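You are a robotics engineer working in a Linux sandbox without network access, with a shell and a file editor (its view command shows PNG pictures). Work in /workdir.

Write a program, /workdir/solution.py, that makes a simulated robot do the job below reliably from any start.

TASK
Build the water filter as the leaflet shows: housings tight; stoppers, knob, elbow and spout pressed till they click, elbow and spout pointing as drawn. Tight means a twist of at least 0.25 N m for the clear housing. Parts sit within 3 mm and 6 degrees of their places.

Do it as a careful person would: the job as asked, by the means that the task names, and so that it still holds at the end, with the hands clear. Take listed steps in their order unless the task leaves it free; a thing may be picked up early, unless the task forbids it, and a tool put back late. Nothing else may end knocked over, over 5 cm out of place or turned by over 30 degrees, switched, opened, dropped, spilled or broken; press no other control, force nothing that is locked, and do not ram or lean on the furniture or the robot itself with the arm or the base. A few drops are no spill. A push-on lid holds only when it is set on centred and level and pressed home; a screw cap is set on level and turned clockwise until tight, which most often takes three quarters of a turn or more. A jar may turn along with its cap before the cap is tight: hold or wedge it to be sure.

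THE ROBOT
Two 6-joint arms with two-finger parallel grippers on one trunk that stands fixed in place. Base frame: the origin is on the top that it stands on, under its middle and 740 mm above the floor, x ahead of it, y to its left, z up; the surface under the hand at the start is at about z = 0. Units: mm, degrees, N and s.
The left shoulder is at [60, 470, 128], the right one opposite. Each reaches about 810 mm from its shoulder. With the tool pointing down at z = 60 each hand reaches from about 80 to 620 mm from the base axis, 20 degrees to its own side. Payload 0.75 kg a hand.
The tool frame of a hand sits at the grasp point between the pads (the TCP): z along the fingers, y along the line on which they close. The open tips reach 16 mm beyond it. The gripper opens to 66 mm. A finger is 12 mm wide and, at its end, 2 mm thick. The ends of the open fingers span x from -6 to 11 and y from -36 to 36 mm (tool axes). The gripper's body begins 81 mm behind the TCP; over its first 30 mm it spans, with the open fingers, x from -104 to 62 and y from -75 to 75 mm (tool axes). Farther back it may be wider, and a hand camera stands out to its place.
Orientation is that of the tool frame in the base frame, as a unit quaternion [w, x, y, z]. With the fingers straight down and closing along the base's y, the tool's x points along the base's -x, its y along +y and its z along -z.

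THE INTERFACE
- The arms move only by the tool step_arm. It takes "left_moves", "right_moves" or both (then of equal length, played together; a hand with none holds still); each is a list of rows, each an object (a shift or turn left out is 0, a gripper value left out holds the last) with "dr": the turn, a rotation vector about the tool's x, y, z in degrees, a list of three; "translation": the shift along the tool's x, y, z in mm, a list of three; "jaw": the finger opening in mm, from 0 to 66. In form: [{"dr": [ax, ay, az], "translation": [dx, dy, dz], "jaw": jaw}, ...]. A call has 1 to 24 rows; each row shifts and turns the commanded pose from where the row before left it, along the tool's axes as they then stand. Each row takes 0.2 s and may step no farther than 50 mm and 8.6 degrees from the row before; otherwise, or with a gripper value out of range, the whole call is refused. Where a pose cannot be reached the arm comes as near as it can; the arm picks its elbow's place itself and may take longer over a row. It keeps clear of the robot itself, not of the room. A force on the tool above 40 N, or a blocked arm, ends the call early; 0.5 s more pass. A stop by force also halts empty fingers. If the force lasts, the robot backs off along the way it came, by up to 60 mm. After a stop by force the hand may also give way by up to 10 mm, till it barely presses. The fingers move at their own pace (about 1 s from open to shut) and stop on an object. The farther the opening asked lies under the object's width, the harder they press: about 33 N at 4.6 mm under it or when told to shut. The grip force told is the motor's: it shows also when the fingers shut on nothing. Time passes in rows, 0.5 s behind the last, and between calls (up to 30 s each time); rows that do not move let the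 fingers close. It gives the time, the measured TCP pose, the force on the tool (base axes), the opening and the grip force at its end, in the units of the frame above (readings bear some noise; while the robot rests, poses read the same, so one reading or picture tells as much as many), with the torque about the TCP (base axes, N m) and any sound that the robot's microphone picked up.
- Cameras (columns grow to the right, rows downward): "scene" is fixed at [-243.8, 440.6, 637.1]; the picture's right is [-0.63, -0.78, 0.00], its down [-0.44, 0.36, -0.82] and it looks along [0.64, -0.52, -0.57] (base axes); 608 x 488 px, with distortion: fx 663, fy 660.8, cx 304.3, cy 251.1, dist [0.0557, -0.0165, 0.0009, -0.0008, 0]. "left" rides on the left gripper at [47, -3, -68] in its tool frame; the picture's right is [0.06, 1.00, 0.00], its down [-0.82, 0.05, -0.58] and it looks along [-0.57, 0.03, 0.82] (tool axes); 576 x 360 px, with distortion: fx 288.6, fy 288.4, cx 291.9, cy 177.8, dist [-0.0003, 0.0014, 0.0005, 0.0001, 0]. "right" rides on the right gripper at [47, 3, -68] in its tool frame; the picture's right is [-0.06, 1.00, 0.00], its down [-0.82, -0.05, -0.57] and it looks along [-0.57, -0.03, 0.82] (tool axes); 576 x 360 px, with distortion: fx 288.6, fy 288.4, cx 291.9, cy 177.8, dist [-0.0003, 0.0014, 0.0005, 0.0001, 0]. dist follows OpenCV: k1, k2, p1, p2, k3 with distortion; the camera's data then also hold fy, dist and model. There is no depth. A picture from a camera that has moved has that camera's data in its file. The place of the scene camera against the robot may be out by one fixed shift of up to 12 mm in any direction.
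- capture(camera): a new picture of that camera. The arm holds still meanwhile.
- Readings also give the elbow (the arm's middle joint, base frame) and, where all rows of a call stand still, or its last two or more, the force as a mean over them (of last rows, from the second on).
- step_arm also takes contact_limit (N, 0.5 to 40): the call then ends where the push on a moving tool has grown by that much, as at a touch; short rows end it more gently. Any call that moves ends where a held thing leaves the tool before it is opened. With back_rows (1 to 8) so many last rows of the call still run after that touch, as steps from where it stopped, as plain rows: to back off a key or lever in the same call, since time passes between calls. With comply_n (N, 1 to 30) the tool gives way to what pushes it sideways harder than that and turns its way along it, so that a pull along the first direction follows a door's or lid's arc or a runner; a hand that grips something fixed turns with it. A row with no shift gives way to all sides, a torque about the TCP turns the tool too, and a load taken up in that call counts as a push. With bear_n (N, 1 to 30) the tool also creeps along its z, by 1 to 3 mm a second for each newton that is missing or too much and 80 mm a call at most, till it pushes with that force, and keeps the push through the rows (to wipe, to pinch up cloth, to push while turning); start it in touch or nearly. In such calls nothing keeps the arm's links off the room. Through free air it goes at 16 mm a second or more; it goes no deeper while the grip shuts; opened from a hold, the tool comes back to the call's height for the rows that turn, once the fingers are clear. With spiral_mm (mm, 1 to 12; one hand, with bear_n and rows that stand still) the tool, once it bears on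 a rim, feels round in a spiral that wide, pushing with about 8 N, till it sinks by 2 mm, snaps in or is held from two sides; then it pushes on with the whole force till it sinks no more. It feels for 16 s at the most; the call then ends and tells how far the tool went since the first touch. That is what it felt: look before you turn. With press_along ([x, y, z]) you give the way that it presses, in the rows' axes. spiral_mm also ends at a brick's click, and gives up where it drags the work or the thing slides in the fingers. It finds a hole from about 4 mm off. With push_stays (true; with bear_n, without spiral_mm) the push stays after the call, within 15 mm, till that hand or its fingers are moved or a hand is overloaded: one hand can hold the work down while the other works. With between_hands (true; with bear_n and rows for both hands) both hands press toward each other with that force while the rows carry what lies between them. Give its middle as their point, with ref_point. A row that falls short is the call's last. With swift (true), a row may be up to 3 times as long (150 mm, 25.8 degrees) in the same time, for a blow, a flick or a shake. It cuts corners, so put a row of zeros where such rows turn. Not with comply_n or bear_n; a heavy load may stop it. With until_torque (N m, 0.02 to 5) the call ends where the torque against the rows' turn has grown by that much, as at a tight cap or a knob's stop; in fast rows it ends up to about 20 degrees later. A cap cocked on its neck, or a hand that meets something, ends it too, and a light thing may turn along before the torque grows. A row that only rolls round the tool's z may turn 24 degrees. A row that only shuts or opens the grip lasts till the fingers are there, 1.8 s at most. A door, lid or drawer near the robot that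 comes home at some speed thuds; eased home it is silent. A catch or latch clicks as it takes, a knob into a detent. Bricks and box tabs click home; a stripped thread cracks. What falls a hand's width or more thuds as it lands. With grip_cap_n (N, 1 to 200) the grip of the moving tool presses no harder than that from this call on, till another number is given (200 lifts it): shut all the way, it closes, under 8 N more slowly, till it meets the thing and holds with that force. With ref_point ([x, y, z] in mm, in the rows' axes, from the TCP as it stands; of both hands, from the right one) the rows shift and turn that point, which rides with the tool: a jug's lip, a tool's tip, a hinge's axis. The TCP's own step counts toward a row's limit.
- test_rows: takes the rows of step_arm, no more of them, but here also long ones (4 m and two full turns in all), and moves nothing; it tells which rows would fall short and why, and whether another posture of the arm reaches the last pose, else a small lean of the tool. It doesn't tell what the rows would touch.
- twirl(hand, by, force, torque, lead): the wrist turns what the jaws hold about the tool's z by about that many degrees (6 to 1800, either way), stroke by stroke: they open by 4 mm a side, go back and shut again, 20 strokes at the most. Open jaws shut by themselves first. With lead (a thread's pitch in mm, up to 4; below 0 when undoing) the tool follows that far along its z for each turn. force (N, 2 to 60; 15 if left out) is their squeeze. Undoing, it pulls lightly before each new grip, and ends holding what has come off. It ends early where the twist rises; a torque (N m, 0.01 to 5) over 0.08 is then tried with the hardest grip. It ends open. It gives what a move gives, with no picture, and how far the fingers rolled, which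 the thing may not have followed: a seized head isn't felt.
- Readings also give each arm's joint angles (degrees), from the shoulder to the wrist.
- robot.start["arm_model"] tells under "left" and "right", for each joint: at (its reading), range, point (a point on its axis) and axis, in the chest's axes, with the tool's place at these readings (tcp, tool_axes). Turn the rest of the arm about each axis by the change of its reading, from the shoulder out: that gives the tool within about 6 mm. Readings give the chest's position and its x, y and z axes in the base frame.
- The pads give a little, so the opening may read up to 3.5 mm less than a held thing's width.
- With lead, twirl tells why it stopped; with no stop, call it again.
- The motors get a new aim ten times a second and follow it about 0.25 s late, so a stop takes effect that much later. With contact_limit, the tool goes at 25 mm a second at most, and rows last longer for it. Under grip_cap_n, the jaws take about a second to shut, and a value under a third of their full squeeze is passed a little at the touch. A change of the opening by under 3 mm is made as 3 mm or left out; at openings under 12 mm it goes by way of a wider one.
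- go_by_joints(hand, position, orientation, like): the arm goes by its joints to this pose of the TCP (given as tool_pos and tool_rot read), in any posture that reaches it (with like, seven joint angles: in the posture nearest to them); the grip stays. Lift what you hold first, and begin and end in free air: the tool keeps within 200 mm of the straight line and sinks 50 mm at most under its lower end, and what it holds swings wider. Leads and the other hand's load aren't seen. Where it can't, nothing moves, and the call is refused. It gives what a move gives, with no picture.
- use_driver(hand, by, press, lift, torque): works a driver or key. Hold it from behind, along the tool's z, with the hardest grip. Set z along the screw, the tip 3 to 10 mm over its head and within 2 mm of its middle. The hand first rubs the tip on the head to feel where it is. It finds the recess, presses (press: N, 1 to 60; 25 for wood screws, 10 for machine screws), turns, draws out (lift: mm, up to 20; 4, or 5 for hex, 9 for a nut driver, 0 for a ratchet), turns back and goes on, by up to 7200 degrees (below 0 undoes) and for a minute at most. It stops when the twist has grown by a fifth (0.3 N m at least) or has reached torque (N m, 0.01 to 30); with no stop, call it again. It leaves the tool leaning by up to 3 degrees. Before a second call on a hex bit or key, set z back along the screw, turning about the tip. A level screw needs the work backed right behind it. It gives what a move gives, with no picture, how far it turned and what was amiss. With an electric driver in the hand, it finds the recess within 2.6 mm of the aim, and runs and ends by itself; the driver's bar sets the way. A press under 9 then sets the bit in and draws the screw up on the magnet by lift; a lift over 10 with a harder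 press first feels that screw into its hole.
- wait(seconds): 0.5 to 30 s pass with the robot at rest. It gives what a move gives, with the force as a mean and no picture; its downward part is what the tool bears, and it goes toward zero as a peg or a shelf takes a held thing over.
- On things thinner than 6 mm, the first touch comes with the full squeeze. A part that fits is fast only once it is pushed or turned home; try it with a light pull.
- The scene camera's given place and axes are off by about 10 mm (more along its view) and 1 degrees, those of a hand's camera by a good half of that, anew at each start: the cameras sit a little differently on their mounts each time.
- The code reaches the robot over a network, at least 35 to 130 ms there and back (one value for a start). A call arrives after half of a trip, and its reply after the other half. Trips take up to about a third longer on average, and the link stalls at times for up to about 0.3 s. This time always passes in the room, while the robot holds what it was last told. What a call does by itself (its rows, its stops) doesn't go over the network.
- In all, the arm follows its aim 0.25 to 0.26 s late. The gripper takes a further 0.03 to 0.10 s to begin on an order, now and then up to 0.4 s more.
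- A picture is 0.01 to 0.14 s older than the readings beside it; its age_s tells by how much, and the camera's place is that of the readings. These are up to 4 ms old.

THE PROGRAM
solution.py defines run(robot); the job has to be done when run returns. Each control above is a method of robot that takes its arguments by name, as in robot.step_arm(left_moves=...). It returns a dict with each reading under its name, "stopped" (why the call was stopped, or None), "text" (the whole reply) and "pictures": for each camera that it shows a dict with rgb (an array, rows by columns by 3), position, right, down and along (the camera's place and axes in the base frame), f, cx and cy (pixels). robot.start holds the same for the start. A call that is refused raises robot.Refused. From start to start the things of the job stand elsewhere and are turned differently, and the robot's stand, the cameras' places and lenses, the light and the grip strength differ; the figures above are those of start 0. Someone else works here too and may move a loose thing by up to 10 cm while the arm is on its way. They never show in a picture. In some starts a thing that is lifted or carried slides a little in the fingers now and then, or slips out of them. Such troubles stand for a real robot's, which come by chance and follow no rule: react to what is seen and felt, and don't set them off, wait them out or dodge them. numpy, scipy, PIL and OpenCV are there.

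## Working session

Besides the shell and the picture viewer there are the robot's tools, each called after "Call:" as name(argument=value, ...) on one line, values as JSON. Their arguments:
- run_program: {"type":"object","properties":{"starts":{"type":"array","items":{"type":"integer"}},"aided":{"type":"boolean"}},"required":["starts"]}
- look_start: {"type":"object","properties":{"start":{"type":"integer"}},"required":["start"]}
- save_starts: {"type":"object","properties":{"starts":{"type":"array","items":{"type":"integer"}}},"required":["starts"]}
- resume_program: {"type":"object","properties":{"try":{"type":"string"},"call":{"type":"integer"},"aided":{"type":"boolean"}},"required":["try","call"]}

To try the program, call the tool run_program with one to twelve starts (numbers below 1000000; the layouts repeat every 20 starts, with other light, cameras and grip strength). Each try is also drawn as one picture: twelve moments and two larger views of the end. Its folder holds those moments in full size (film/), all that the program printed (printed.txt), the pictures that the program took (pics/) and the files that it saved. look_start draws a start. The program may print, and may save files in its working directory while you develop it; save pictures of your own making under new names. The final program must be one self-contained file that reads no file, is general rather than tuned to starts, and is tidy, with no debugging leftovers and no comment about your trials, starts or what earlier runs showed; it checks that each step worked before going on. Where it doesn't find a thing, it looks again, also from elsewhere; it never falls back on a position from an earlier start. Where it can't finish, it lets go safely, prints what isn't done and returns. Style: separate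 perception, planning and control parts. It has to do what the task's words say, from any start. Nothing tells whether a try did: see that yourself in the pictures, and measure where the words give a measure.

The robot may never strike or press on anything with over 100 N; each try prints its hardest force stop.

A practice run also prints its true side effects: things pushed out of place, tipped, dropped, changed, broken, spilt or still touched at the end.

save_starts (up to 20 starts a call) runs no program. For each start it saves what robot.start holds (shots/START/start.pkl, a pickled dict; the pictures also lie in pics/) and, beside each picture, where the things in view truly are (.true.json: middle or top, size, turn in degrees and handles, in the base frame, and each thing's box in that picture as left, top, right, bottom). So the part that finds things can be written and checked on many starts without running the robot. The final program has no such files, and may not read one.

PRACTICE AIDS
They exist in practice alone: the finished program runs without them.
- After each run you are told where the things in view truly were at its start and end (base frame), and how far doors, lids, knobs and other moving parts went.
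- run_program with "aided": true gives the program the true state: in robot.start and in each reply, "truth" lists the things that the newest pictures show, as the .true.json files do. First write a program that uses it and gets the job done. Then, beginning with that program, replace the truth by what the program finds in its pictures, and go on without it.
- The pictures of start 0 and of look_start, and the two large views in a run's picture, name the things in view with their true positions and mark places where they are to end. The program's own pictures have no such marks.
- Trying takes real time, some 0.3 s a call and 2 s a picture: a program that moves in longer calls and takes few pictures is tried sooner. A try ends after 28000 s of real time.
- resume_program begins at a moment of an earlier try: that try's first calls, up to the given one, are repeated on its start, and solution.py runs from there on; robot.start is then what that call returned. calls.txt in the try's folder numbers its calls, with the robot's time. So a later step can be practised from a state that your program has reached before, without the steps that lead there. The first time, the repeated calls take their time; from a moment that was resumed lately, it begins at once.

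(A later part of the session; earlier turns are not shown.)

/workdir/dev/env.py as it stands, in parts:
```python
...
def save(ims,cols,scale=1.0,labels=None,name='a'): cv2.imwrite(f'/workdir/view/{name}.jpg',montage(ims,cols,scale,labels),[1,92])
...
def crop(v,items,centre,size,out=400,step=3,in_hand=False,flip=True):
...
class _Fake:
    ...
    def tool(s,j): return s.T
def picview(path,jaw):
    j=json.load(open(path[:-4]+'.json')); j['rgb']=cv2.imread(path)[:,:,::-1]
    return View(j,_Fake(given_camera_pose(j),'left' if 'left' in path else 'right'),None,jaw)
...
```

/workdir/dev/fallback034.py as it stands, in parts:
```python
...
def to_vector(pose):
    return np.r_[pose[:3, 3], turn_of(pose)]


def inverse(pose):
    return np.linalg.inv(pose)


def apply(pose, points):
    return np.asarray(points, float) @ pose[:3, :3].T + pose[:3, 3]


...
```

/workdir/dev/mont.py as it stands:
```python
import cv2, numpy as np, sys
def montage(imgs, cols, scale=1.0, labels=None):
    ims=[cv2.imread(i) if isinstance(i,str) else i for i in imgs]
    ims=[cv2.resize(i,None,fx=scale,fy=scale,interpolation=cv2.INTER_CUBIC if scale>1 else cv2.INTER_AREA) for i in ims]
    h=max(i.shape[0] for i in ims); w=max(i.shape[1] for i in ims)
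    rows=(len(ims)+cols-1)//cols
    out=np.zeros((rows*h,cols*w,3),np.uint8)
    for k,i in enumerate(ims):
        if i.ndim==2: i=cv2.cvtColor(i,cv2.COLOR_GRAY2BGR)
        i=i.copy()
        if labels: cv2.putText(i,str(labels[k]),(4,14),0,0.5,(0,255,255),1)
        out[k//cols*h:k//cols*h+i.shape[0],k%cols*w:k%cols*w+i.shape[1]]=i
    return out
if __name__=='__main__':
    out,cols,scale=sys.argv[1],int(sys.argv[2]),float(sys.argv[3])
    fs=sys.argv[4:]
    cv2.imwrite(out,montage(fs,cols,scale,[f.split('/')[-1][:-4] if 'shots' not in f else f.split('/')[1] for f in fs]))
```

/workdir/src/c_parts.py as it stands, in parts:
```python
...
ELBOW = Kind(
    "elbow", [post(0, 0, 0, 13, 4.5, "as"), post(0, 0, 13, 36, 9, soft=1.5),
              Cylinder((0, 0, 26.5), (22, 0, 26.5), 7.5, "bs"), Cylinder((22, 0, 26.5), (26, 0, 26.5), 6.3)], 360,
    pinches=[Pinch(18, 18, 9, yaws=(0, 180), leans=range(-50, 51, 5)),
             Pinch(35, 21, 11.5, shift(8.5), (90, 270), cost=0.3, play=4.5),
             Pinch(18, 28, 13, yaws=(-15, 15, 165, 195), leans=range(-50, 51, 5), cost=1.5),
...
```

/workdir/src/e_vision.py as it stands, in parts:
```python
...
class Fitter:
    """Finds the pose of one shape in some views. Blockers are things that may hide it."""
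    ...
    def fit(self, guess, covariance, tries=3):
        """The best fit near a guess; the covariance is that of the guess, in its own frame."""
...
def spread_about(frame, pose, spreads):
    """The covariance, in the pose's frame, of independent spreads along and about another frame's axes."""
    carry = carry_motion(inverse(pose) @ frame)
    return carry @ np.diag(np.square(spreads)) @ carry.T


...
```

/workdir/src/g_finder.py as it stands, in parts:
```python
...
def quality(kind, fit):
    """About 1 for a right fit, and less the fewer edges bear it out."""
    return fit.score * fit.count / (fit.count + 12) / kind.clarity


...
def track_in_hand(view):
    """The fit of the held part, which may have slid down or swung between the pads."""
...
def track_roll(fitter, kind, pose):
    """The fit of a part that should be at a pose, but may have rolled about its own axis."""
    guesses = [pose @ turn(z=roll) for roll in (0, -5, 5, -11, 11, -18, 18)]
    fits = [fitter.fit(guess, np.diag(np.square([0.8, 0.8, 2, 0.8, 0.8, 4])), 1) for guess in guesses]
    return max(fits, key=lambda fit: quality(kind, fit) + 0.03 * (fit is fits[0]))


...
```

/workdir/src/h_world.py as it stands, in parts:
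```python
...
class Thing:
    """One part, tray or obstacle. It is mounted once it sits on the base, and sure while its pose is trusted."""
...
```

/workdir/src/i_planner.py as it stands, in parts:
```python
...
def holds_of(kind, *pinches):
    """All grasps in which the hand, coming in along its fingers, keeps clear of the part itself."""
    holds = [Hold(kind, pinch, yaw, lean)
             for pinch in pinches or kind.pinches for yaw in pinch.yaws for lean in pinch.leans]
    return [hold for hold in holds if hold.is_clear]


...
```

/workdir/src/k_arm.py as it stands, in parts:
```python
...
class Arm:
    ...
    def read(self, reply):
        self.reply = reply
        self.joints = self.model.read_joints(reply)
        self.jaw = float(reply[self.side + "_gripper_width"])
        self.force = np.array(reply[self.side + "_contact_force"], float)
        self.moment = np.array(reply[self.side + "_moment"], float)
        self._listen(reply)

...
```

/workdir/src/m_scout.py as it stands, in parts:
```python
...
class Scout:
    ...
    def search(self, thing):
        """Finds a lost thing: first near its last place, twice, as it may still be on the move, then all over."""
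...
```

Call:
run_program(starts=[161,162,163,164,165,166,167,169])

```text
start 161: the program ran to its end; ended at 1297 s after 816 calls; force stops 0; side effects: none; picture: runs/046_start161/film.png
truly, at the start (base frame, mm): filter base middle [269.0, -112.0, 33.0], turned 153.0 degrees; seal ring middle [259.0, 275.0, 14.0], turned -90.0 degrees; sediment cartridge middle [435.0, 106.0, 49.0], turned -90.0 degrees; seal ring middle [258.0, 191.0, 14.0], turned -90.0 degrees; carbon cartridge middle [436.0, 274.0, 49.0], turned -90.0 degrees; seal ring middle [258.0, 107.0, 14.0], turned -90.0 degrees; ceramic cartridge middle [435.0, 190.0, 49.0], turned -90.0 degrees; drip catcher middle [258.0, -471.0, 14.0], turned -170.0 degrees; green stopper middle [356.0, 275.0, 13.0], turned -90.0 degrees; clear housing middle [443.0, -363.0, 72.0], turned -90.0 degrees; green stopper middle [375.0, 224.0, 13.0], turned 143.0 degrees; clear housing middle [443.0, -447.0, 72.0], turned -90.0 degrees; green stopper middle [341.0, 146.0, 13.0], turned 38.0 degrees; clear housing middle [442.0, -531.0, 72.0], turned -90.0 degrees; inlet elbow middle [379.0, -332.0, 14.0], turned -55.0 degrees; valve knob middle [294.0, -376.0, 13.0], turned -105.0 degrees
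truly, at the end (base frame, mm): filter base middle [267.0, -114.0, 33.0], turned 153.0 degrees; seal ring middle [167.0, -102.0, 35.0], turned 63.0 degrees; sediment cartridge middle [336.0, -188.0, 94.0], turned -102.0 degrees; seal ring middle [252.0, -145.0, 35.0], turned 47.0 degrees; carbon cartridge middle [252.0, -144.0, 94.0], turned -132.0 degrees; seal ring middle [336.0, -188.0, 34.0], turned 121.0 degrees; ceramic cartridge middle [167.0, -101.0, 94.0], turned 168.0 degrees; drip catcher middle [262.0, -61.0, 42.0], turned 153.0 degrees; green stopper middle [167.0, -101.0, 140.0], turned 32.0 degrees; clear housing middle [336.0, -188.0, 105.0], turned -105.0 degrees; green stopper middle [252.0, -144.0, 140.0], turned -64.0 degrees; clear housing middle [167.0, -101.0, 105.0], turned -45.0 degrees; clear housing middle [252.0, -145.0, 105.0], turned 29.0 degrees; inlet elbow middle [400.0, -133.0, 52.0], turned 153.0 degrees; valve knob middle [334.0, -99.0, 46.0], turned 4.0 degrees; spout middle [220.0, -41.0, 110.0], turned 153.0 degrees

start 162: the program ran to its end; ended at 1384 s after 869 calls; force stops 0; side effects: none; picture: runs/046_start162/film.png
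truly, at the start (base frame, mm): filter base middle [378.0, -105.0, 33.0], turned 3.0 degrees; seal ring middle [303.0, 331.0, 14.0], turned -87.0 degrees; sediment cartridge middle [488.0, 172.0, 49.0], turned -87.0 degrees; seal ring middle [307.0, 247.0, 14.0], turned -87.0 degrees; carbon cartridge middle [480.0, 340.0, 49.0], turned -87.0 degrees; seal ring middle [311.0, 163.0, 14.0], turned -87.0 degrees; ceramic cartridge middle [484.0, 256.0, 49.0], turned -87.0 degrees; drip catcher middle [309.0, -410.0, 14.0], turned -17.0 degrees; green stopper middle [400.0, 336.0, 13.0], turned -87.0 degrees; clear housing middle [496.0, -316.0, 72.0], turned -90.0 degrees; green stopper middle [320.0, 98.0, 12.0], turned -175.0 degrees; clear housing middle [496.0, -400.0, 72.0], turned -90.0 degrees; green stopper middle [428.0, 227.0, 13.0], turned -122.0 degrees; clear housing middle [496.0, -484.0, 72.0], turned -90.0 degrees; inlet elbow middle [423.0, -283.0, 14.0], turned -17.0 degrees; valve knob middle [313.0, -325.0, 13.0], turned -90.0 degrees
truly, at the end (base frame, mm): filter base middle [378.0, -106.0, 33.0], turned 2.0 degrees; seal ring middle [376.0, -72.0, 34.0], turned 80.0 degrees; sediment cartridge middle [281.0, -75.0, 94.0], turned -160.0 degrees; seal ring middle [282.0, -76.0, 35.0], turned 50.0 degrees; carbon cartridge middle [377.0, -72.0, 94.0], turned -146.0 degrees; seal ring middle [472.0, -68.0, 35.0], turned -70.0 degrees; ceramic cartridge middle [472.0, -69.0, 94.0], turned 123.0 degrees; drip catcher middle [409.0, -149.0, 42.0], turned -177.0 degrees; clear housing middle [376.0, -72.0, 105.0], turned -139.0 degrees; clear housing middle [471.0, -69.0, 105.0], turned 81.0 degrees; clear housing middle [281.0, -75.0, 105.0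], turned 71.0 degrees; inlet elbow middle [253.0, -154.0, 52.0], turned 2.0 degrees; valve knob middle [327.0, -152.0, 46.0], turned 107.0 degrees; spout middle [455.0, -147.0, 110.0], turned 2.0 degrees; parts tray middle [397.0, -400.0, 12.0], turned -90.0 degrees; red towel middle [498.0, 591.0, 23.0], its own corners [[538.0, 620.0, 6.0], [544.0, 708.0, 15.0], [511.0, 577.0, 56.0], [420.0, 473.0, 1.0]], 20% lying open

start 163: the program ran to its end; ended at 1536 s after 948 calls; force stops 0; side effects: none; picture: runs/046_start163/film.png
truly, at the start (base frame, mm): filter base middle [353.0, -4.0, 33.0], turned 169.0 degrees; seal ring middle [309.0, 391.0, 14.0], turned -90.0 degrees; sediment cartridge middle [485.0, 222.0, 49.0], turned -90.0 degrees; seal ring middle [309.0, 307.0, 14.0], turned -90.0 degrees; carbon cartridge middle [486.0, 390.0, 49.0], turned -90.0 degrees; seal ring middle [308.0, 223.0, 14.0], turned -90.0 degrees; ceramic cartridge middle [486.0, 306.0, 49.0], turned -90.0 degrees; drip catcher middle [323.0, -356.0, 14.0], turned 152.0 degrees; green stopper middle [406.0, 390.0, 13.0], turned -90.0 degrees; clear housing middle [493.0, -261.0, 72.0], turned -90.0 degrees; green stopper middle [415.0, 151.0, 9.0], turned -179.0 degrees; clear housing middle [494.0, -345.0, 72.0], turned -90.0 degrees; green stopper middle [384.0, 335.0, 13.0], turned 139.0 degrees; clear housing middle [494.0, -429.0, 72.0], turned -90.0 degrees; inlet elbow middle [415.0, -293.0, 12.0], turned -52.0 degrees; valve knob middle [352.0, -278.0, 13.0], turned 77.0 degrees
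truly, at the end (base frame, mm): filter base middle [353.0, -5.0, 33.0], turned 169.0 degrees; seal ring middle [253.0, -19.0, 34.0], turned 19.0 degrees; sediment cartridge middle [439.0, -57.0, 94.0], turned -131.0 degrees; seal ring middle [346.0, -39.0, 35.0], turned 48.0 degrees; carbon cartridge middle [346.0, -38.0, 94.0], turned -132.0 degrees; seal ring middle [440.0, -57.0, 35.0], turned 79.0 degrees; ceramic cartridge middle [253.0, -20.0, 94.0], turned -131.0 degrees; drip catcher middle [331.0, 45.0, 42.0], turned 169.0 degrees; green stopper middle [346.0, -38.0, 140.0], turned 63.0 degrees; clear housing middle [346.0, -38.0, 105.0], turned -58.0 degrees; green stopper middle [253.0, -20.0, 140.0], turned -139.0 degrees; clear housing middle [439.0, -57.0, 105.0], turned 60.0 degrees; green stopper middle [439.0, -57.0, 140.0], turned -83.0 degrees; clear housing middle [253.0, -19.0, 105.0], turned 0.0 degrees; inlet elbow middle [485.0, 14.0, 52.0], turned 169.0 degrees; valve knob middle [412.0, 28.0, 46.0], turned -10.0 degrees

start 164: the program ran to its end; ended at 1336 s after 860 calls; force stops 0; side effects: none; picture: runs/046_start164/film.png
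truly, at the start (base frame, mm): filter base middle [280.0, -127.0, 33.0], turned -116.0 degrees; seal ring middle [266.0, 274.0, 14.0], turned -90.0 degrees; sediment cartridge middle [443.0, 106.0, 49.0], turned -90.0 degrees; carbon cartridge middle [443.0, 274.0, 49.0], turned -90.0 degrees; seal ring middle [266.0, 106.0, 14.0], turned -90.0 degrees; ceramic cartridge middle [443.0, 190.0, 49.0], turned -90.0 degrees; drip catcher middle [287.0, -487.0, 14.0], turned -26.0 degrees; green stopper middle [363.0, 274.0, 13.0], turned -90.0 degrees; clear housing middle [446.0, -366.0, 72.0], turned -90.0 degrees; green stopper middle [322.0, 82.0, 13.0], turned 47.0 degrees; clear housing middle [446.0, -450.0, 72.0], turned -90.0 degrees; green stopper middle [387.0, 205.0, 13.0], turned 63.0 degrees; clear housing middle [446.0, -534.0, 72.0], turned -90.0 degrees; inlet elbow middle [369.0, -401.0, 12.0], turned -49.0 degrees; valve knob middle [294.0, -397.0, 13.0], turned 153.0 degrees; spout middle [360.0, -494.0, 80.0], turned -90.0 degrees
truly, at the end (base frame, mm): filter base middle [279.0, -128.0, 33.0], turned -116.0 degrees; seal ring middle [267.0, -228.0, 35.0], turned 150.0 degrees; sediment cartridge middle [351.0, -58.0, 94.0], turned -148.0 degrees; carbon cartridge middle [309.0, -143.0, 94.0], turned -132.0 degrees; seal ring middle [311.0, -143.0, 35.0], turned 111.0 degrees; ceramic cartridge middle [267.0, -228.0, 94.0], turned 154.0 degrees; drip catcher middle [227.0, -135.0, 42.0], turned 64.0 degrees; clear housing middle [309.0, -143.0, 105.0], turned -58.0 degrees; clear housing middle [268.0, -228.0, 105.0], turned -60.0 degrees; clear housing middle [351.0, -58.0, 105.0], turned -137.0 degrees; inlet elbow middle [295.0, 5.0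, 52.0], turned -116.0 degrees; valve knob middle [262.0, -62.0, 46.0], turned -159.0 degrees; spout middle [206.0, -177.0, 110.0], turned -116.0 degrees; parts tray middle [347.0, -450.0, 12.0], turned -90.0 degrees; red towel middle [448.0, 541.0, 23.0], its own corners [[488.0, 570.0, 6.0], [494.0, 658.0, 15.0], [461.0, 527.0, 56.0], [370.0, 423.0, 1.0]], 20% lying open

start 165: the program ran to its end; ended at 1246 s after 778 calls; force stops 0; side effects: none; picture: runs/046_start165/film.png
truly, at the start (base frame, mm): filter base middle [309.0, -67.0, 33.0], turned 5.0 degrees; seal ring middle [316.0, 324.0, 14.0], turned -90.0 degrees; sediment cartridge middle [493.0, 156.0, 49.0], turned -90.0 degrees; seal ring middle [316.0, 240.0, 14.0], turned -90.0 degrees; carbon cartridge middle [493.0, 324.0, 49.0], turned -90.0 degrees; seal ring middle [316.0, 156.0, 14.0], turned -90.0 degrees; ceramic cartridge middle [493.0, 240.0, 49.0], turned -90.0 degrees; drip catcher middle [313.0, -455.0, 14.0], turned 139.0 degrees; green stopper middle [413.0, 324.0, 13.0], turned -90.0 degrees; clear housing middle [496.0, -316.0, 72.0], turned -90.0 degrees; green stopper middle [393.0, 91.0, 12.0], turned 176.0 degrees; clear housing middle [496.0, -400.0, 72.0], turned -90.0 degrees; green stopper middle [390.0, 198.0, 13.0], turned 164.0 degrees; clear housing middle [496.0, -484.0, 72.0], turned -90.0 degrees; inlet elbow middle [393.0, -322.0, 24.0], turned -90.0 degrees; valve knob middle [347.0, -333.0, 13.0], turned 7.0 degrees
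truly, at the end (base frame, mm): filter base middle [304.0, -74.0, 33.0], turned 3.0 degrees; seal ring middle [303.0, -40.0, 34.0], turned 79.0 degrees; sediment cartridge middle [208.0, -45.0, 94.0], turned -101.0 degrees; seal ring middle [207.0, -45.0, 34.0], turned 49.0 degrees; carbon cartridge middle [302.0, -40.0, 94.0], turned -116.0 degrees; seal ring middle [396.0, -35.0, 34.0], turned -86.0 degrees; ceramic cartridge middle [397.0, -34.0, 94.0], turned -132.0 degrees; drip catcher middle [338.0, -117.0, 42.0], turned 3.0 degrees; green stopper middle [302.0, -40.0, 140.0], turned 107.0 degrees; clear housing middle [302.0, -40.0, 105.0], turned -91.0 degrees; clear housing middle [397.0, -35.0, 105.0], turned -153.0 degrees; green stopper middle [208.0, -45.0, 140.0], turned -72.0 degrees; clear housing middle [208.0, -45.0, 105.0], turned -108.0 degrees; inlet elbow middle [181.0, -125.0, 52.0], turned 4.0 degrees; valve knob middle [255.0, -121.0, 46.0], turned 101.0 degrees; spout middle [383.0, -114.0, 110.0], turned 4.0 degrees

start 166: the program ran to its end; ended at 1722 s after 1066 calls; force stops 0; side effects: none; picture: runs/046_start166/film.png
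truly, at the start (base frame, mm): filter base middle [282.0, -28.0, 33.0], turned 7.0 degrees; seal ring middle [266.0, 374.0, 14.0], turned -90.0 degrees; sediment cartridge middle [443.0, 206.0, 49.0], turned -90.0 degrees; seal ring middle [266.0, 290.0, 14.0], turned -90.0 degrees; carbon cartridge middle [443.0, 374.0, 49.0], turned -90.0 degrees; seal ring middle [266.0, 206.0, 14.0], turned -90.0 degrees; ceramic cartridge middle [443.0, 290.0, 49.0], turned -90.0 degrees; drip catcher middle [285.0, -413.0, 14.0], turned 144.0 degrees; green stopper middle [363.0, 374.0, 13.0], turned -90.0 degrees; clear housing middle [446.0, -266.0, 72.0], turned -90.0 degrees; green stopper middle [363.0, 290.0, 13.0], turned -90.0 degrees; clear housing middle [446.0, -350.0, 72.0], turned -90.0 degrees; green stopper middle [384.0, 225.0, 13.0], turned -143.0 degrees; clear housing middle [446.0, -434.0, 72.0], turned -90.0 degrees; inlet elbow middle [327.0, -292.0, 12.0], turned -114.0 degrees; valve knob middle [298.0, -249.0, 13.0], turned -155.0 degrees
truly, at the end (base frame, mm): filter base middle [282.0, -29.0, 33.0], turned 6.0 degrees; seal ring middle [373.0, 15.0, 35.0], turned 96.0 degrees; sediment cartridge middle [184.0, -5.0, 94.0], turned -114.0 degrees; seal ring middle [184.0, -4.0, 35.0], turned 51.0 degrees; carbon cartridge middle [279.0, 5.0, 94.0], turned 44.0 degrees; seal ring middle [278.0, 5.0, 34.0], turned 96.0 degrees; ceramic cartridge middle [373.0, 15.0, 94.0], turned -114.0 degrees; drip catcher middle [316.0, -70.0, 42.0], turned 6.0 degrees; clear housing middle [373.0, 15.0, 105.0], turned 150.0 degrees; green stopper middle [279.0, 5.0, 140.0], turned -69.0 degrees; clear housing middle [279.0, 5.0, 105.0], turned -165.0 degrees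; green stopper middle [184.0, -5.0, 140.0], turned -144.0 degrees; clear housing middle [184.0, -5.0, 105.0], turned -134.0 degrees; inlet elbow middle [161.0, -86.0, 52.0], turned 5.0 degrees; spout middle [362.0, -65.0, 110.0], turned 7.0 degrees; parts tray middle [347.0, -350.0, 12.0], turned -90.0 degrees

start 167: the program ran to its end; ended at 1266 s after 795 calls; force stops 0; side effects: none; picture: runs/046_start167/film.png
truly, at the start (base frame, mm): filter base middle [285.0, -87.0, 33.0], turned -147.0 degrees; seal ring middle [263.0, 328.0, 14.0], turned -91.0 degrees; sediment cartridge middle [436.0, 156.0, 49.0], turned -91.0 degrees; seal ring middle [261.0, 244.0, 14.0], turned -91.0 degrees; carbon cartridge middle [440.0, 324.0, 49.0], turned -91.0 degrees; seal ring middle [259.0, 160.0, 14.0], turned -91.0 degrees; ceramic cartridge middle [438.0, 240.0, 49.0], turned -91.0 degrees; drip catcher middle [273.0, -395.0, 14.0], turned 72.0 degrees; green stopper middle [360.0, 326.0, 13.0], turned -91.0 degrees; clear housing middle [446.0, -316.0, 72.0], turned -90.0 degrees; green stopper middle [341.0, 259.0, 13.0], turned 47.0 degrees; clear housing middle [446.0, -400.0, 72.0], turned -90.0 degrees; green stopper middle [327.0, 122.0, 13.0], turned 83.0 degrees; clear housing middle [446.0, -484.0, 72.0], turned -90.0 degrees; inlet elbow middle [350.0, -310.0, 12.0], turned 99.0 degrees; valve knob middle [263.0, -325.0, 13.0], turned -90.0 degrees
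truly, at the end (base frame, mm): filter base middle [285.0, -89.0, 33.0], turned -148.0 degrees; seal ring middle [223.0, -169.0, 35.0], turned 76.0 degrees; sediment cartridge middle [384.0, -68.0, 94.0], turned -148.0 degrees; carbon cartridge middle [303.0, -118.0, 94.0], turned -132.0 degrees; seal ring middle [303.0, -119.0, 34.0], turned 31.0 degrees; ceramic cartridge middle [223.0, -168.0, 94.0], turned -134.0 degrees; drip catcher middle [236.0, -69.0, 42.0], turned 32.0 degrees; clear housing middle [303.0, -118.0, 105.0], turned -47.0 degrees; clear housing middle [222.0, -169.0, 105.0], turned -151.0 degrees; clear housing middle [383.0, -68.0, 105.0], turned -167.0 degrees; inlet elbow middle [369.0, 15.0, 52.0], turned -149.0 degrees; valve knob middle [305.0, -24.0, 46.0], turned 17.0 degrees; spout middle [197.0, -93.0, 110.0], turned -149.0 degrees; parts tray middle [346.0, -399.0, 12.0], turned -90.0 degrees; red towel middle [448.0, 591.0, 23.0], its own corners [[488.0, 620.0, 6.0], [494.0, 708.0, 15.0], [461.0, 577.0, 56.0], [370.0, 473.0, 1.0]], 20% lying open; parts tray middle [343.0, 242.0, 6.0], turned -91.0 degrees

start 169: the program ran to its end; ended at 1534 s after 979 calls; force stops 0; side effects: none; picture: runs/046_start169/film.png
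truly, at the start (base frame, mm): filter base middle [326.0, -167.0, 33.0], turned -157.0 degrees; seal ring middle [316.0, 274.0, 14.0], turned -90.0 degrees; sediment cartridge middle [493.0, 106.0, 49.0], turned -90.0 degrees; seal ring middle [316.0, 190.0, 14.0], turned -90.0 degrees; carbon cartridge middle [493.0, 274.0, 49.0], turned -90.0 degrees; seal ring middle [316.0, 106.0, 14.0], turned -90.0 degrees; ceramic cartridge middle [493.0, 190.0, 49.0], turned -90.0 degrees; drip catcher middle [306.0, -509.0, 14.0], turned -130.0 degrees; green stopper middle [413.0, 274.0, 13.0], turned -90.0 degrees; clear housing middle [483.0, -360.0, 72.0], turned -88.0 degrees; green stopper middle [388.0, 72.0, 13.0], turned 80.0 degrees; clear housing middle [485.0, -444.0, 72.0], turned -88.0 degrees; green stopper middle [353.0, 42.0, 9.0], turned -103.0 degrees; clear housing middle [488.0, -528.0, 72.0], turned -88.0 degrees; inlet elbow middle [317.0, -423.0, 12.0], turned 150.0 degrees; valve knob middle [412.0, -365.0, 13.0], turned -83.0 degrees
truly, at the end (base frame, mm): filter base middle [325.0, -168.0, 33.0], turned -157.0 degrees; seal ring middle [251.0, -236.0, 35.0], turned 172.0 degrees; sediment cartridge middle [426.0, -162.0, 94.0], turned -141.0 degrees; seal ring middle [339.0, -199.0, 35.0], turned 53.0 degrees; carbon cartridge middle [338.0, -199.0, 94.0], turned -73.0 degrees; seal ring middle [427.0, -163.0, 35.0], turned -53.0 degrees; ceramic cartridge middle [251.0, -236.0, 94.0], turned 143.0 degrees; drip catcher middle [280.0, -139.0, 42.0], turned -157.0 degrees; green stopper middle [251.0, -236.0, 140.0], turned -33.0 degrees; clear housing middle [339.0, -199.0, 105.0], turned -85.0 degrees; clear housing middle [251.0,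 -236.0, 105.0], turned -24.0 degrees; clear housing middle [426.0, -162.0, 105.0], turned -176.0 degrees; inlet elbow middle [425.0, -79.0, 52.0], turned -162.0 degrees; valve knob middle [356.0, -107.0, 46.0], turned -31.0 degrees; spout middle [238.0, -157.0, 110.0], turned -158.0 degrees; parts tray middle [390.0, -447.0, 12.0], turned -89.0 degrees
```

```bash
cd /workdir; cp solution.py dev/fallback046.py; ls runs/046_start163 runs/046_start163/film; cat runs/046_start*/printed.txt; python3 - <<'E'
import cv2,glob,sys
sys.path.insert(0,'dev')
from mont import montage
ims=[cv2.imread(f'runs/046_start{s}/film.png')[600:,70:570] for s in (161,162,163,164,165,166,167,169)]
cv2.imwrite('view/a.jpg',montage([cv2.resize(i[60:330,130:450],None,fx=1.4,fy=1.4) for i in ims],4,1.0,None))
E
```

```text
runs/046_start163:
calls.txt
film
film.png
pics
printed.txt
solution.py

runs/046_start163/film:
00_0s.png
01_40s.png
02_108s.png
03_188s.png
04_265s.png
05_367s.png
06_562s.png
07_774s.png
08_959s.png
09_1120s.png
10_1381s.png
11_1536s.png
```

View /workdir/view/a.jpg

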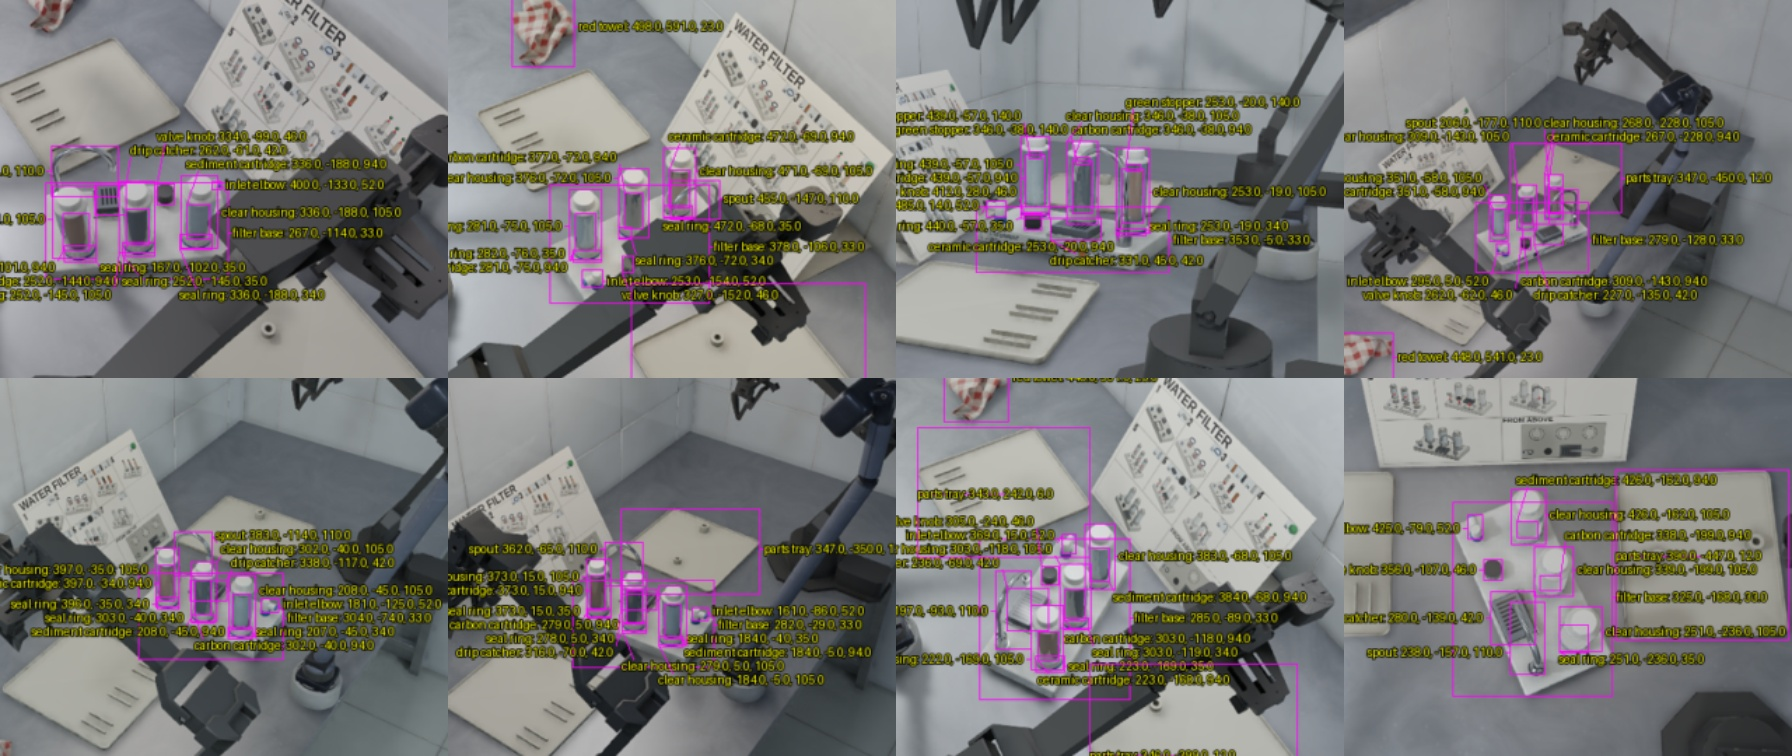

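```bash
cd /workdir && python3 - <<'E'
import cv2,glob,sys,os
sys.path.insert(0,'dev')
from mont import montage
f=lambda s: sorted(glob.glob(f'runs/046_start{s}/pics/*.png'))
fs=f(163)[-3:]+f(166)[-3:]+f(169)[-28:-10]
cv2.imwrite('view/a.jpg',montage([cv2.imread(p)[::-1,::-1].copy() for p in fs],4,0.8,[p[14:17]+' '+os.path.basename(p) for p in fs]))
E
tail -180 runs/046_start169/calls.txt | awk '{printf "%s:%s%s ", $1, $2, ($4=="capture"?"C":"")}'
```

```text
800:1273.5 801:1274.3 802:1275.3 803:1276.1 804:1277.0 805:1277.7 806:1278.7 807:1279.7 808:1280.7 809:1281.7 810:1282.7 811:1284.1 812:1285.5 813:1287.3 814:1287.4C 815:1289.4 816:1293.0 817:1293.8 818:1295.4 819:1295.5C 820:1297.8 821:1298.6 822:1298.6C 823:1300.9 824:1301.0C 825:1303.4 826:1307.9 827:1308.0C 828:1311.3 829:1311.4C 830:1314.6 831:1314.7C 832:1335.3 833:1337.0 834:1337.7 835:1337.8C 836:1338.7 837:1340.1 838:1340.9 839:1341.7 840:1343.2 841:1344.4 842:1345.3 843:1349.7 844:1350.7 845:1350.8C 846:1351.9 847:1352.7 848:1353.5 849:1354.3 850:1355.1 851:1356.1 852:1357.2 853:1357.5C 854:1359.3 855:1359.4C 856:1360.7 857:1361.4 858:1362.4 859:1363.2 860:1364.0 861:1364.8 862:1365.8 863:1366.8 864:1367.8 865:1368.8 866:1368.9C 867:1370.3 868:1371.3 869:1372.9 870:1373.0C 871:1378.7 872:1380.5 873:1381.5 874:1382.5 875:1382.6C 876:1385.8 877:1385.9C 878:1387.5 879:1387.6C 880:1390.0 881:1392.0 882:1392.9 883:1393.0C 884:1393.9 885:1395.2 886:1396.0 887:1396.8 888:1397.6 889:1398.8 890:1400.4 891:1401.4 892:1404.8 893:1406.6 894:1406.7C 895:1408.0 896:1409.0 897:1409.8 898:1411.0 899:1411.8 900:1412.6 901:1413.4 902:1414.4 903:1415.4 904:1415.5C 905:1415.7C 906:1416.8 907:1416.9C 908:1418.3 909:1419.2 910:1420.2 911:1422.2 912:1423.6 913:1425.2 914:1425.3C 915:1426.8 916:1428.8 917:1430.2 918:1430.3C 919:1435.8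 920:1436.6 921:1438.0 922:1438.1C 923:1440.3 924:1440.4C 925:1450.8 926:1452.1 927:1456.1 928:1457.1 929:1457.2C 930:1458.1 931:1458.9 932:1459.7 933:1462.9 934:1463.7 935:1464.5 936:1465.3 937:1466.3 938:1468.1 939:1472.2 940:1473.2 941:1474.6 942:1474.7C 943:1476.0 944:1476.8 945:1477.5 946:1478.3 947:1479.1 948:1479.9 949:1480.8 950:1481.5 951:1482.3 952:1483.3 953:1484.4 954:1489.2 955:1490.4 956:1490.5C 957:1492.0 958:1493.2 959:1493.2C 960:1497.0 961:1497.9 962:1498.0C 963:1502.9 964:1504.5 965:1505.5 966:1506.5 967:1507.9 968:1509.3 969:1512.1 970:1512.2C 971:1513.5 972:1515.9 973:1518.2 974:1518.3C 975:1521.1 976:1521.2C 977:1523.6 978:1523.7C 979:1533.8 
```

View /workdir/view/a.jpg

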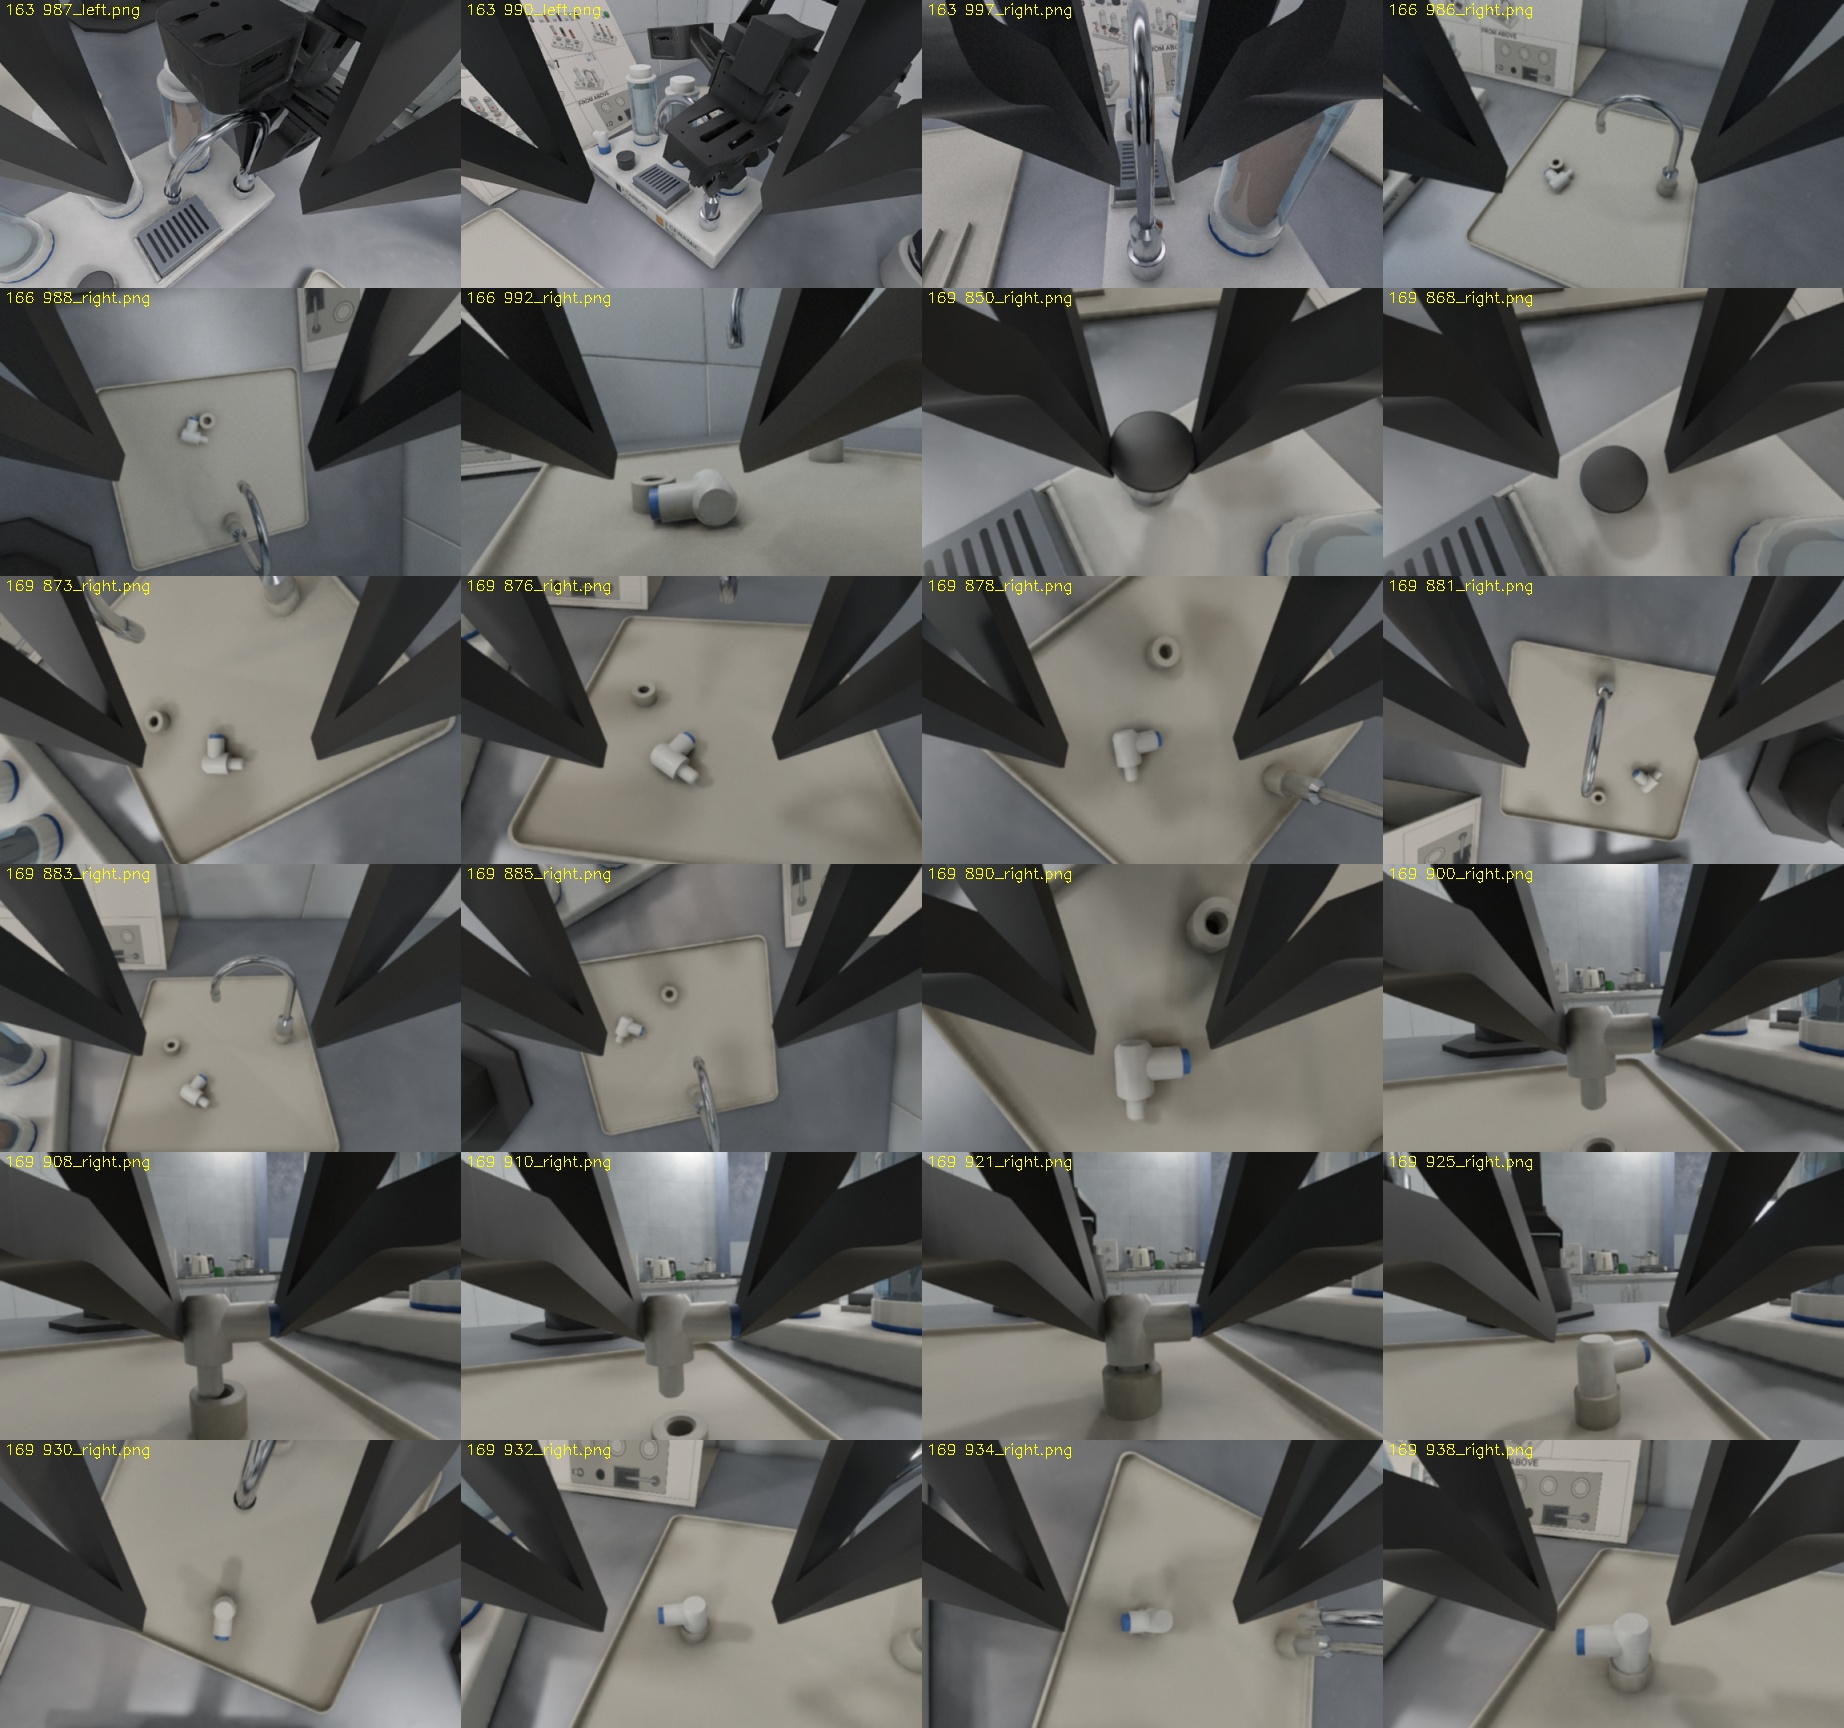

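```bash
cd /workdir && cat > dev/pics.py <<'E'
import cv2,glob,sys,os
sys.path.insert(0,'/workdir/dev')
from mont import montage
def plist(run): return sorted(glob.glob(f'/workdir/runs/{run}/pics/*.png'),key=lambda p:int(os.path.basename(p).split('_')[0]))
def show(fs,cols=4,scale=0.7): cv2.imwrite('/workdir/view/a.jpg',montage([cv2.imread(p)[::-1,::-1].copy() for p in fs],cols,scale,[p.split('/')[3][9:]+' '+os.path.basename(p) for p in fs]))
E
python3 - <<'E'
exec(open('/workdir/dev/pics.py').read())
a=plist('046_start169'); i=[k for k,p in enumerate(a) if '938_' in p][0]
show(plist('046_start166')[-3:]+a[i+1:i+10])
E
```

```text
(no output)
```

View /workdir/view/a.jpg

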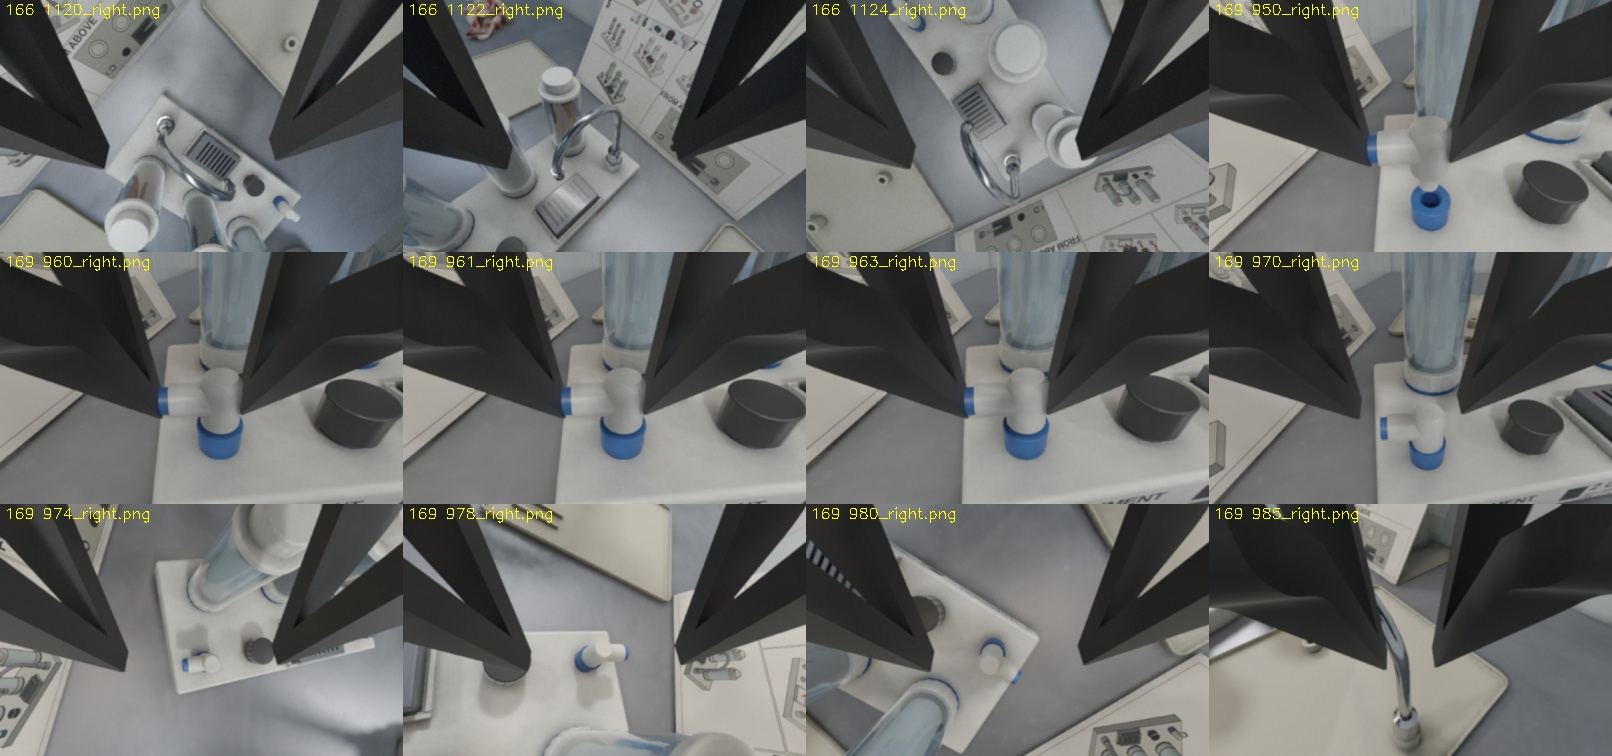

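```bash
cd /workdir && for d in runs/04[0-4]_start*; do python3 - $d <<'E'
import sys,re
L=open(sys.argv[1]+'/log.txt').read().splitlines()
idx=[i for i,l in enumerate(L) if 'MOVE elbow' in l]
if idx:
    i=idx[-1]; j=next((k for k in range(i+1,len(L)) if 'MOVE spout' in L[k]),len(L))
    out=[sys.argv[1][5:],re.search(r'(left|right) w\S+ lean\S+',L[i]).group(0)]
    for l in L[i:j]:
        if 'inhand' in l: out.append('ih'+l[l.rfind('['):].split()[-1].strip(']') if l[l.rfind('['):].split()[-1]!=']' else 'ih'+l[l.rfind('['):].split()[-2])
        if 'grip jaw' in l: out.append('jaw'+l.split()[3])
        if 'rollfit' in l: out.append(re.search(r'q\S+ n\S+',l).group(0))
        if 'ROLL' in l: out.append('ROLL '+l.split()[2]+' '+' '.join(re.findall(r' y(\S+)',l)))
        if 'EXAMINE' in l and 'elbow' in l: out.append('EX '+' '.join(re.findall(r' y(\S+)',l)))
    print(*out,sep=' | ')
E
done
```

```text
040_start80 | right w18 lean-20 | jaw16.5 | ih1.1 | EX 121 122.0
040_start84 | right w35 lean-10 | jaw33.8 | ih0.5 | EX -118 -117.0
040_start87 | right w18 lean-30 | jaw16.6 | ih-0.7 | EX -149 -149.0
040_start88 | right w18 lean-20 | jaw16.5 | ih0.9 | EX 95 96.0
040_start90 | right w18 lean0 | jaw16.4 | ih1.5 | EX 151 150.0
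040_start94 | right w18 lean20 | jaw16.6 | ih-0.5 | EX 91 91.0
040_start97 | right w35 lean20 | jaw33.7 | ih0.6 | EX -1 -1.0
040_start99 | right w18 lean-30 | jaw16.5 | ih0.4 | EX -165 -166.0
041_start80 | right w18 lean-20 | jaw16.5 | ih1.1 | ROLL v2  | ROLL v3  | ROLL v4  | ROLL v5  | EX 111 112.0
042_start121 | right w18 lean-20 | jaw16.5 | ih-0.2 | ROLL v76  | ROLL v77  | EX 153 153.0
042_start122 | right w18 lean-25 | jaw16.5 | ih-0.7 | ROLL v86  | ROLL v87  | ROLL v88  | ROLL v89  | EX 1 2.0
042_start123 | left w35 lean-30 | jaw33.7 | ih0.1 | ROLL v85  | ROLL v86  | ROLL v87  | ROLL v88  | EX 169 170.0
042_start125 | right w35 lean-10 | jaw33.6 | ih-0.1 | ROLL v70  | ROLL v71  | ROLL v72  | ROLL v73  | ROLL v74  | ROLL v75  | EX 5 5.0
042_start126 | right w18 lean-20 | jaw16.4 | ih0.1 | ROLL v75  | ROLL v76  | ROLL v77  | EX 5 6.0
042_start129 | right w35 lean-10 | jaw33.8 | ih0.4 | ROLL v86  | ROLL v87  | ROLL v88  | ROLL v89  | EX -158 -158.0
042_start131 | right w18 lean-20 | jaw16.5 | ih0.5 | ROLL v79  | ROLL v80  | ROLL v81  | ROLL v82  | ROLL v83  | ROLL v84  | EX 25 25.0
042_start132 | right w18 lean-35 | jaw16.5 | ih1.4 | ROLL v77  | ROLL v78  | EX 170 170.0
044_start133 | right w18 lean-5 | jaw16.6 | ih3.2 | q1.24 n139 | ROLL 0.61 173.0 173.0 | EX 174 173.0
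044_start135 | right w18 lean-5 | jaw16.5 | ih0.2 | q1.21 n105 | ROLL 0.31 -177.0 -176.0 | EX -177 -177.0
044_start136 | right w18 lean-20 | jaw16.8 | ih-0.1 | q1.25 n169 | ROLL 0.46 155.0 156.0 | EX 155 155.0
044_start140 | right w35 lean-10 | jaw33.7 | ih1.3 | q1.16 n126 | ROLL -0.87 109.0 109.0 | EX 108 109.0
044_start148 | right w18 lean-20 | jaw16.6 | ih0.9 | q1.38 n157 | ROLL 0.31 96.0 96.0 | EX 96 96.0
044_start150 | left w18 lean35 | jaw16.6 | ih-0.5 | q0.80 n156 | ROLL -0.36 150.0 150.0 | EX 150 150.0
044_start154 | right w18 lean-20 | jaw16.5 | ih8.3 | q1.38 n142 | ROLL 0.14 91.0 91.0 | EX 91 92.0
```

```bash
cd /workdir && cat > /tmp/t8.py <<'E'
exec(open('/workdir/dev/env.py').read())
H=[h for h in holds_of(ELBOW) if h.pinch.width==35]
def pv(n,ih):
    v=picview(f'/workdir/runs/046_start169/pics/{n}_right.png',33.7); v.load=(Thing(ELBOW,np.eye(4)),ih); return v
best=None
for h in H:
    v=pv(950,inverse(h.tool)); p=v.tool@inverse(h.tool)
    f=Fitter([v],ELBOW.solids,in_hand=True).fit(p,spread_about(v.tool,p,[3,3,3,1,1,1]),2)
    if best is None or quality(ELBOW,f)>best[0]: best=(quality(ELBOW,f),h,f,v)
q,h,f,v=best; print(q,h.lean,to_vector(h.tool@inverse(v.tool)@f.pose)); ih=inverse(v.tool)@f.pose
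ims=[crop(v,[(ELBOW.solids,f.pose)],apply(f.pose,(8,0,22)),70,in_hand=True)]
for n in (960,961,963):
    v=pv(n,ih); f=track_in_hand(v); print(n,'inhand',quality(ELBOW,f),f.count,to_vector(inverse(v.tool@ih)@f.pose))
    ims.append(crop(v,[(ELBOW.solids,f.pose)],apply(f.pose,(8,0,22)),70,in_hand=True))
    f=track_roll(Fitter([v],ELBOW.solids,in_hand=True),ELBOW,v.tool@ih); print(n,'roll',quality(ELBOW,f),f.count,to_vector(inverse(v.tool@ih)@f.pose))
    ims.append(crop(v,[(ELBOW.solids,f.pose)],apply(f.pose,(8,0,22)),70,in_hand=True))
save(ims,4)
E
python3 /tmp/t8.py
```

```text
0.9658414474233104 20 [-1.03  1.84  3.41 -0.26  0.88 -0.01]
960 inhand 0.8540779566710696 205 [ 0.15  0.63  0.69  0.18 -0.05  2.46]
960 roll 0.8618492635527268 205 [ 0.22  0.7   0.91 -0.15 -0.2   2.96]
961 inhand 0.8353426211495524 205 [ 0.14  0.6   0.65  0.18 -0.04  2.41]
961 roll 0.8495300248644901 203 [ 0.22  0.69  0.91 -0.16 -0.2   2.95]
963 inhand 0.8195674805974017 201 [ 0.11  0.47  0.5   0.13 -0.03  1.83]
963 roll 0.837345906198264 206 [ 0.25  0.74  0.98 -0.18 -0.27  2.96]
```

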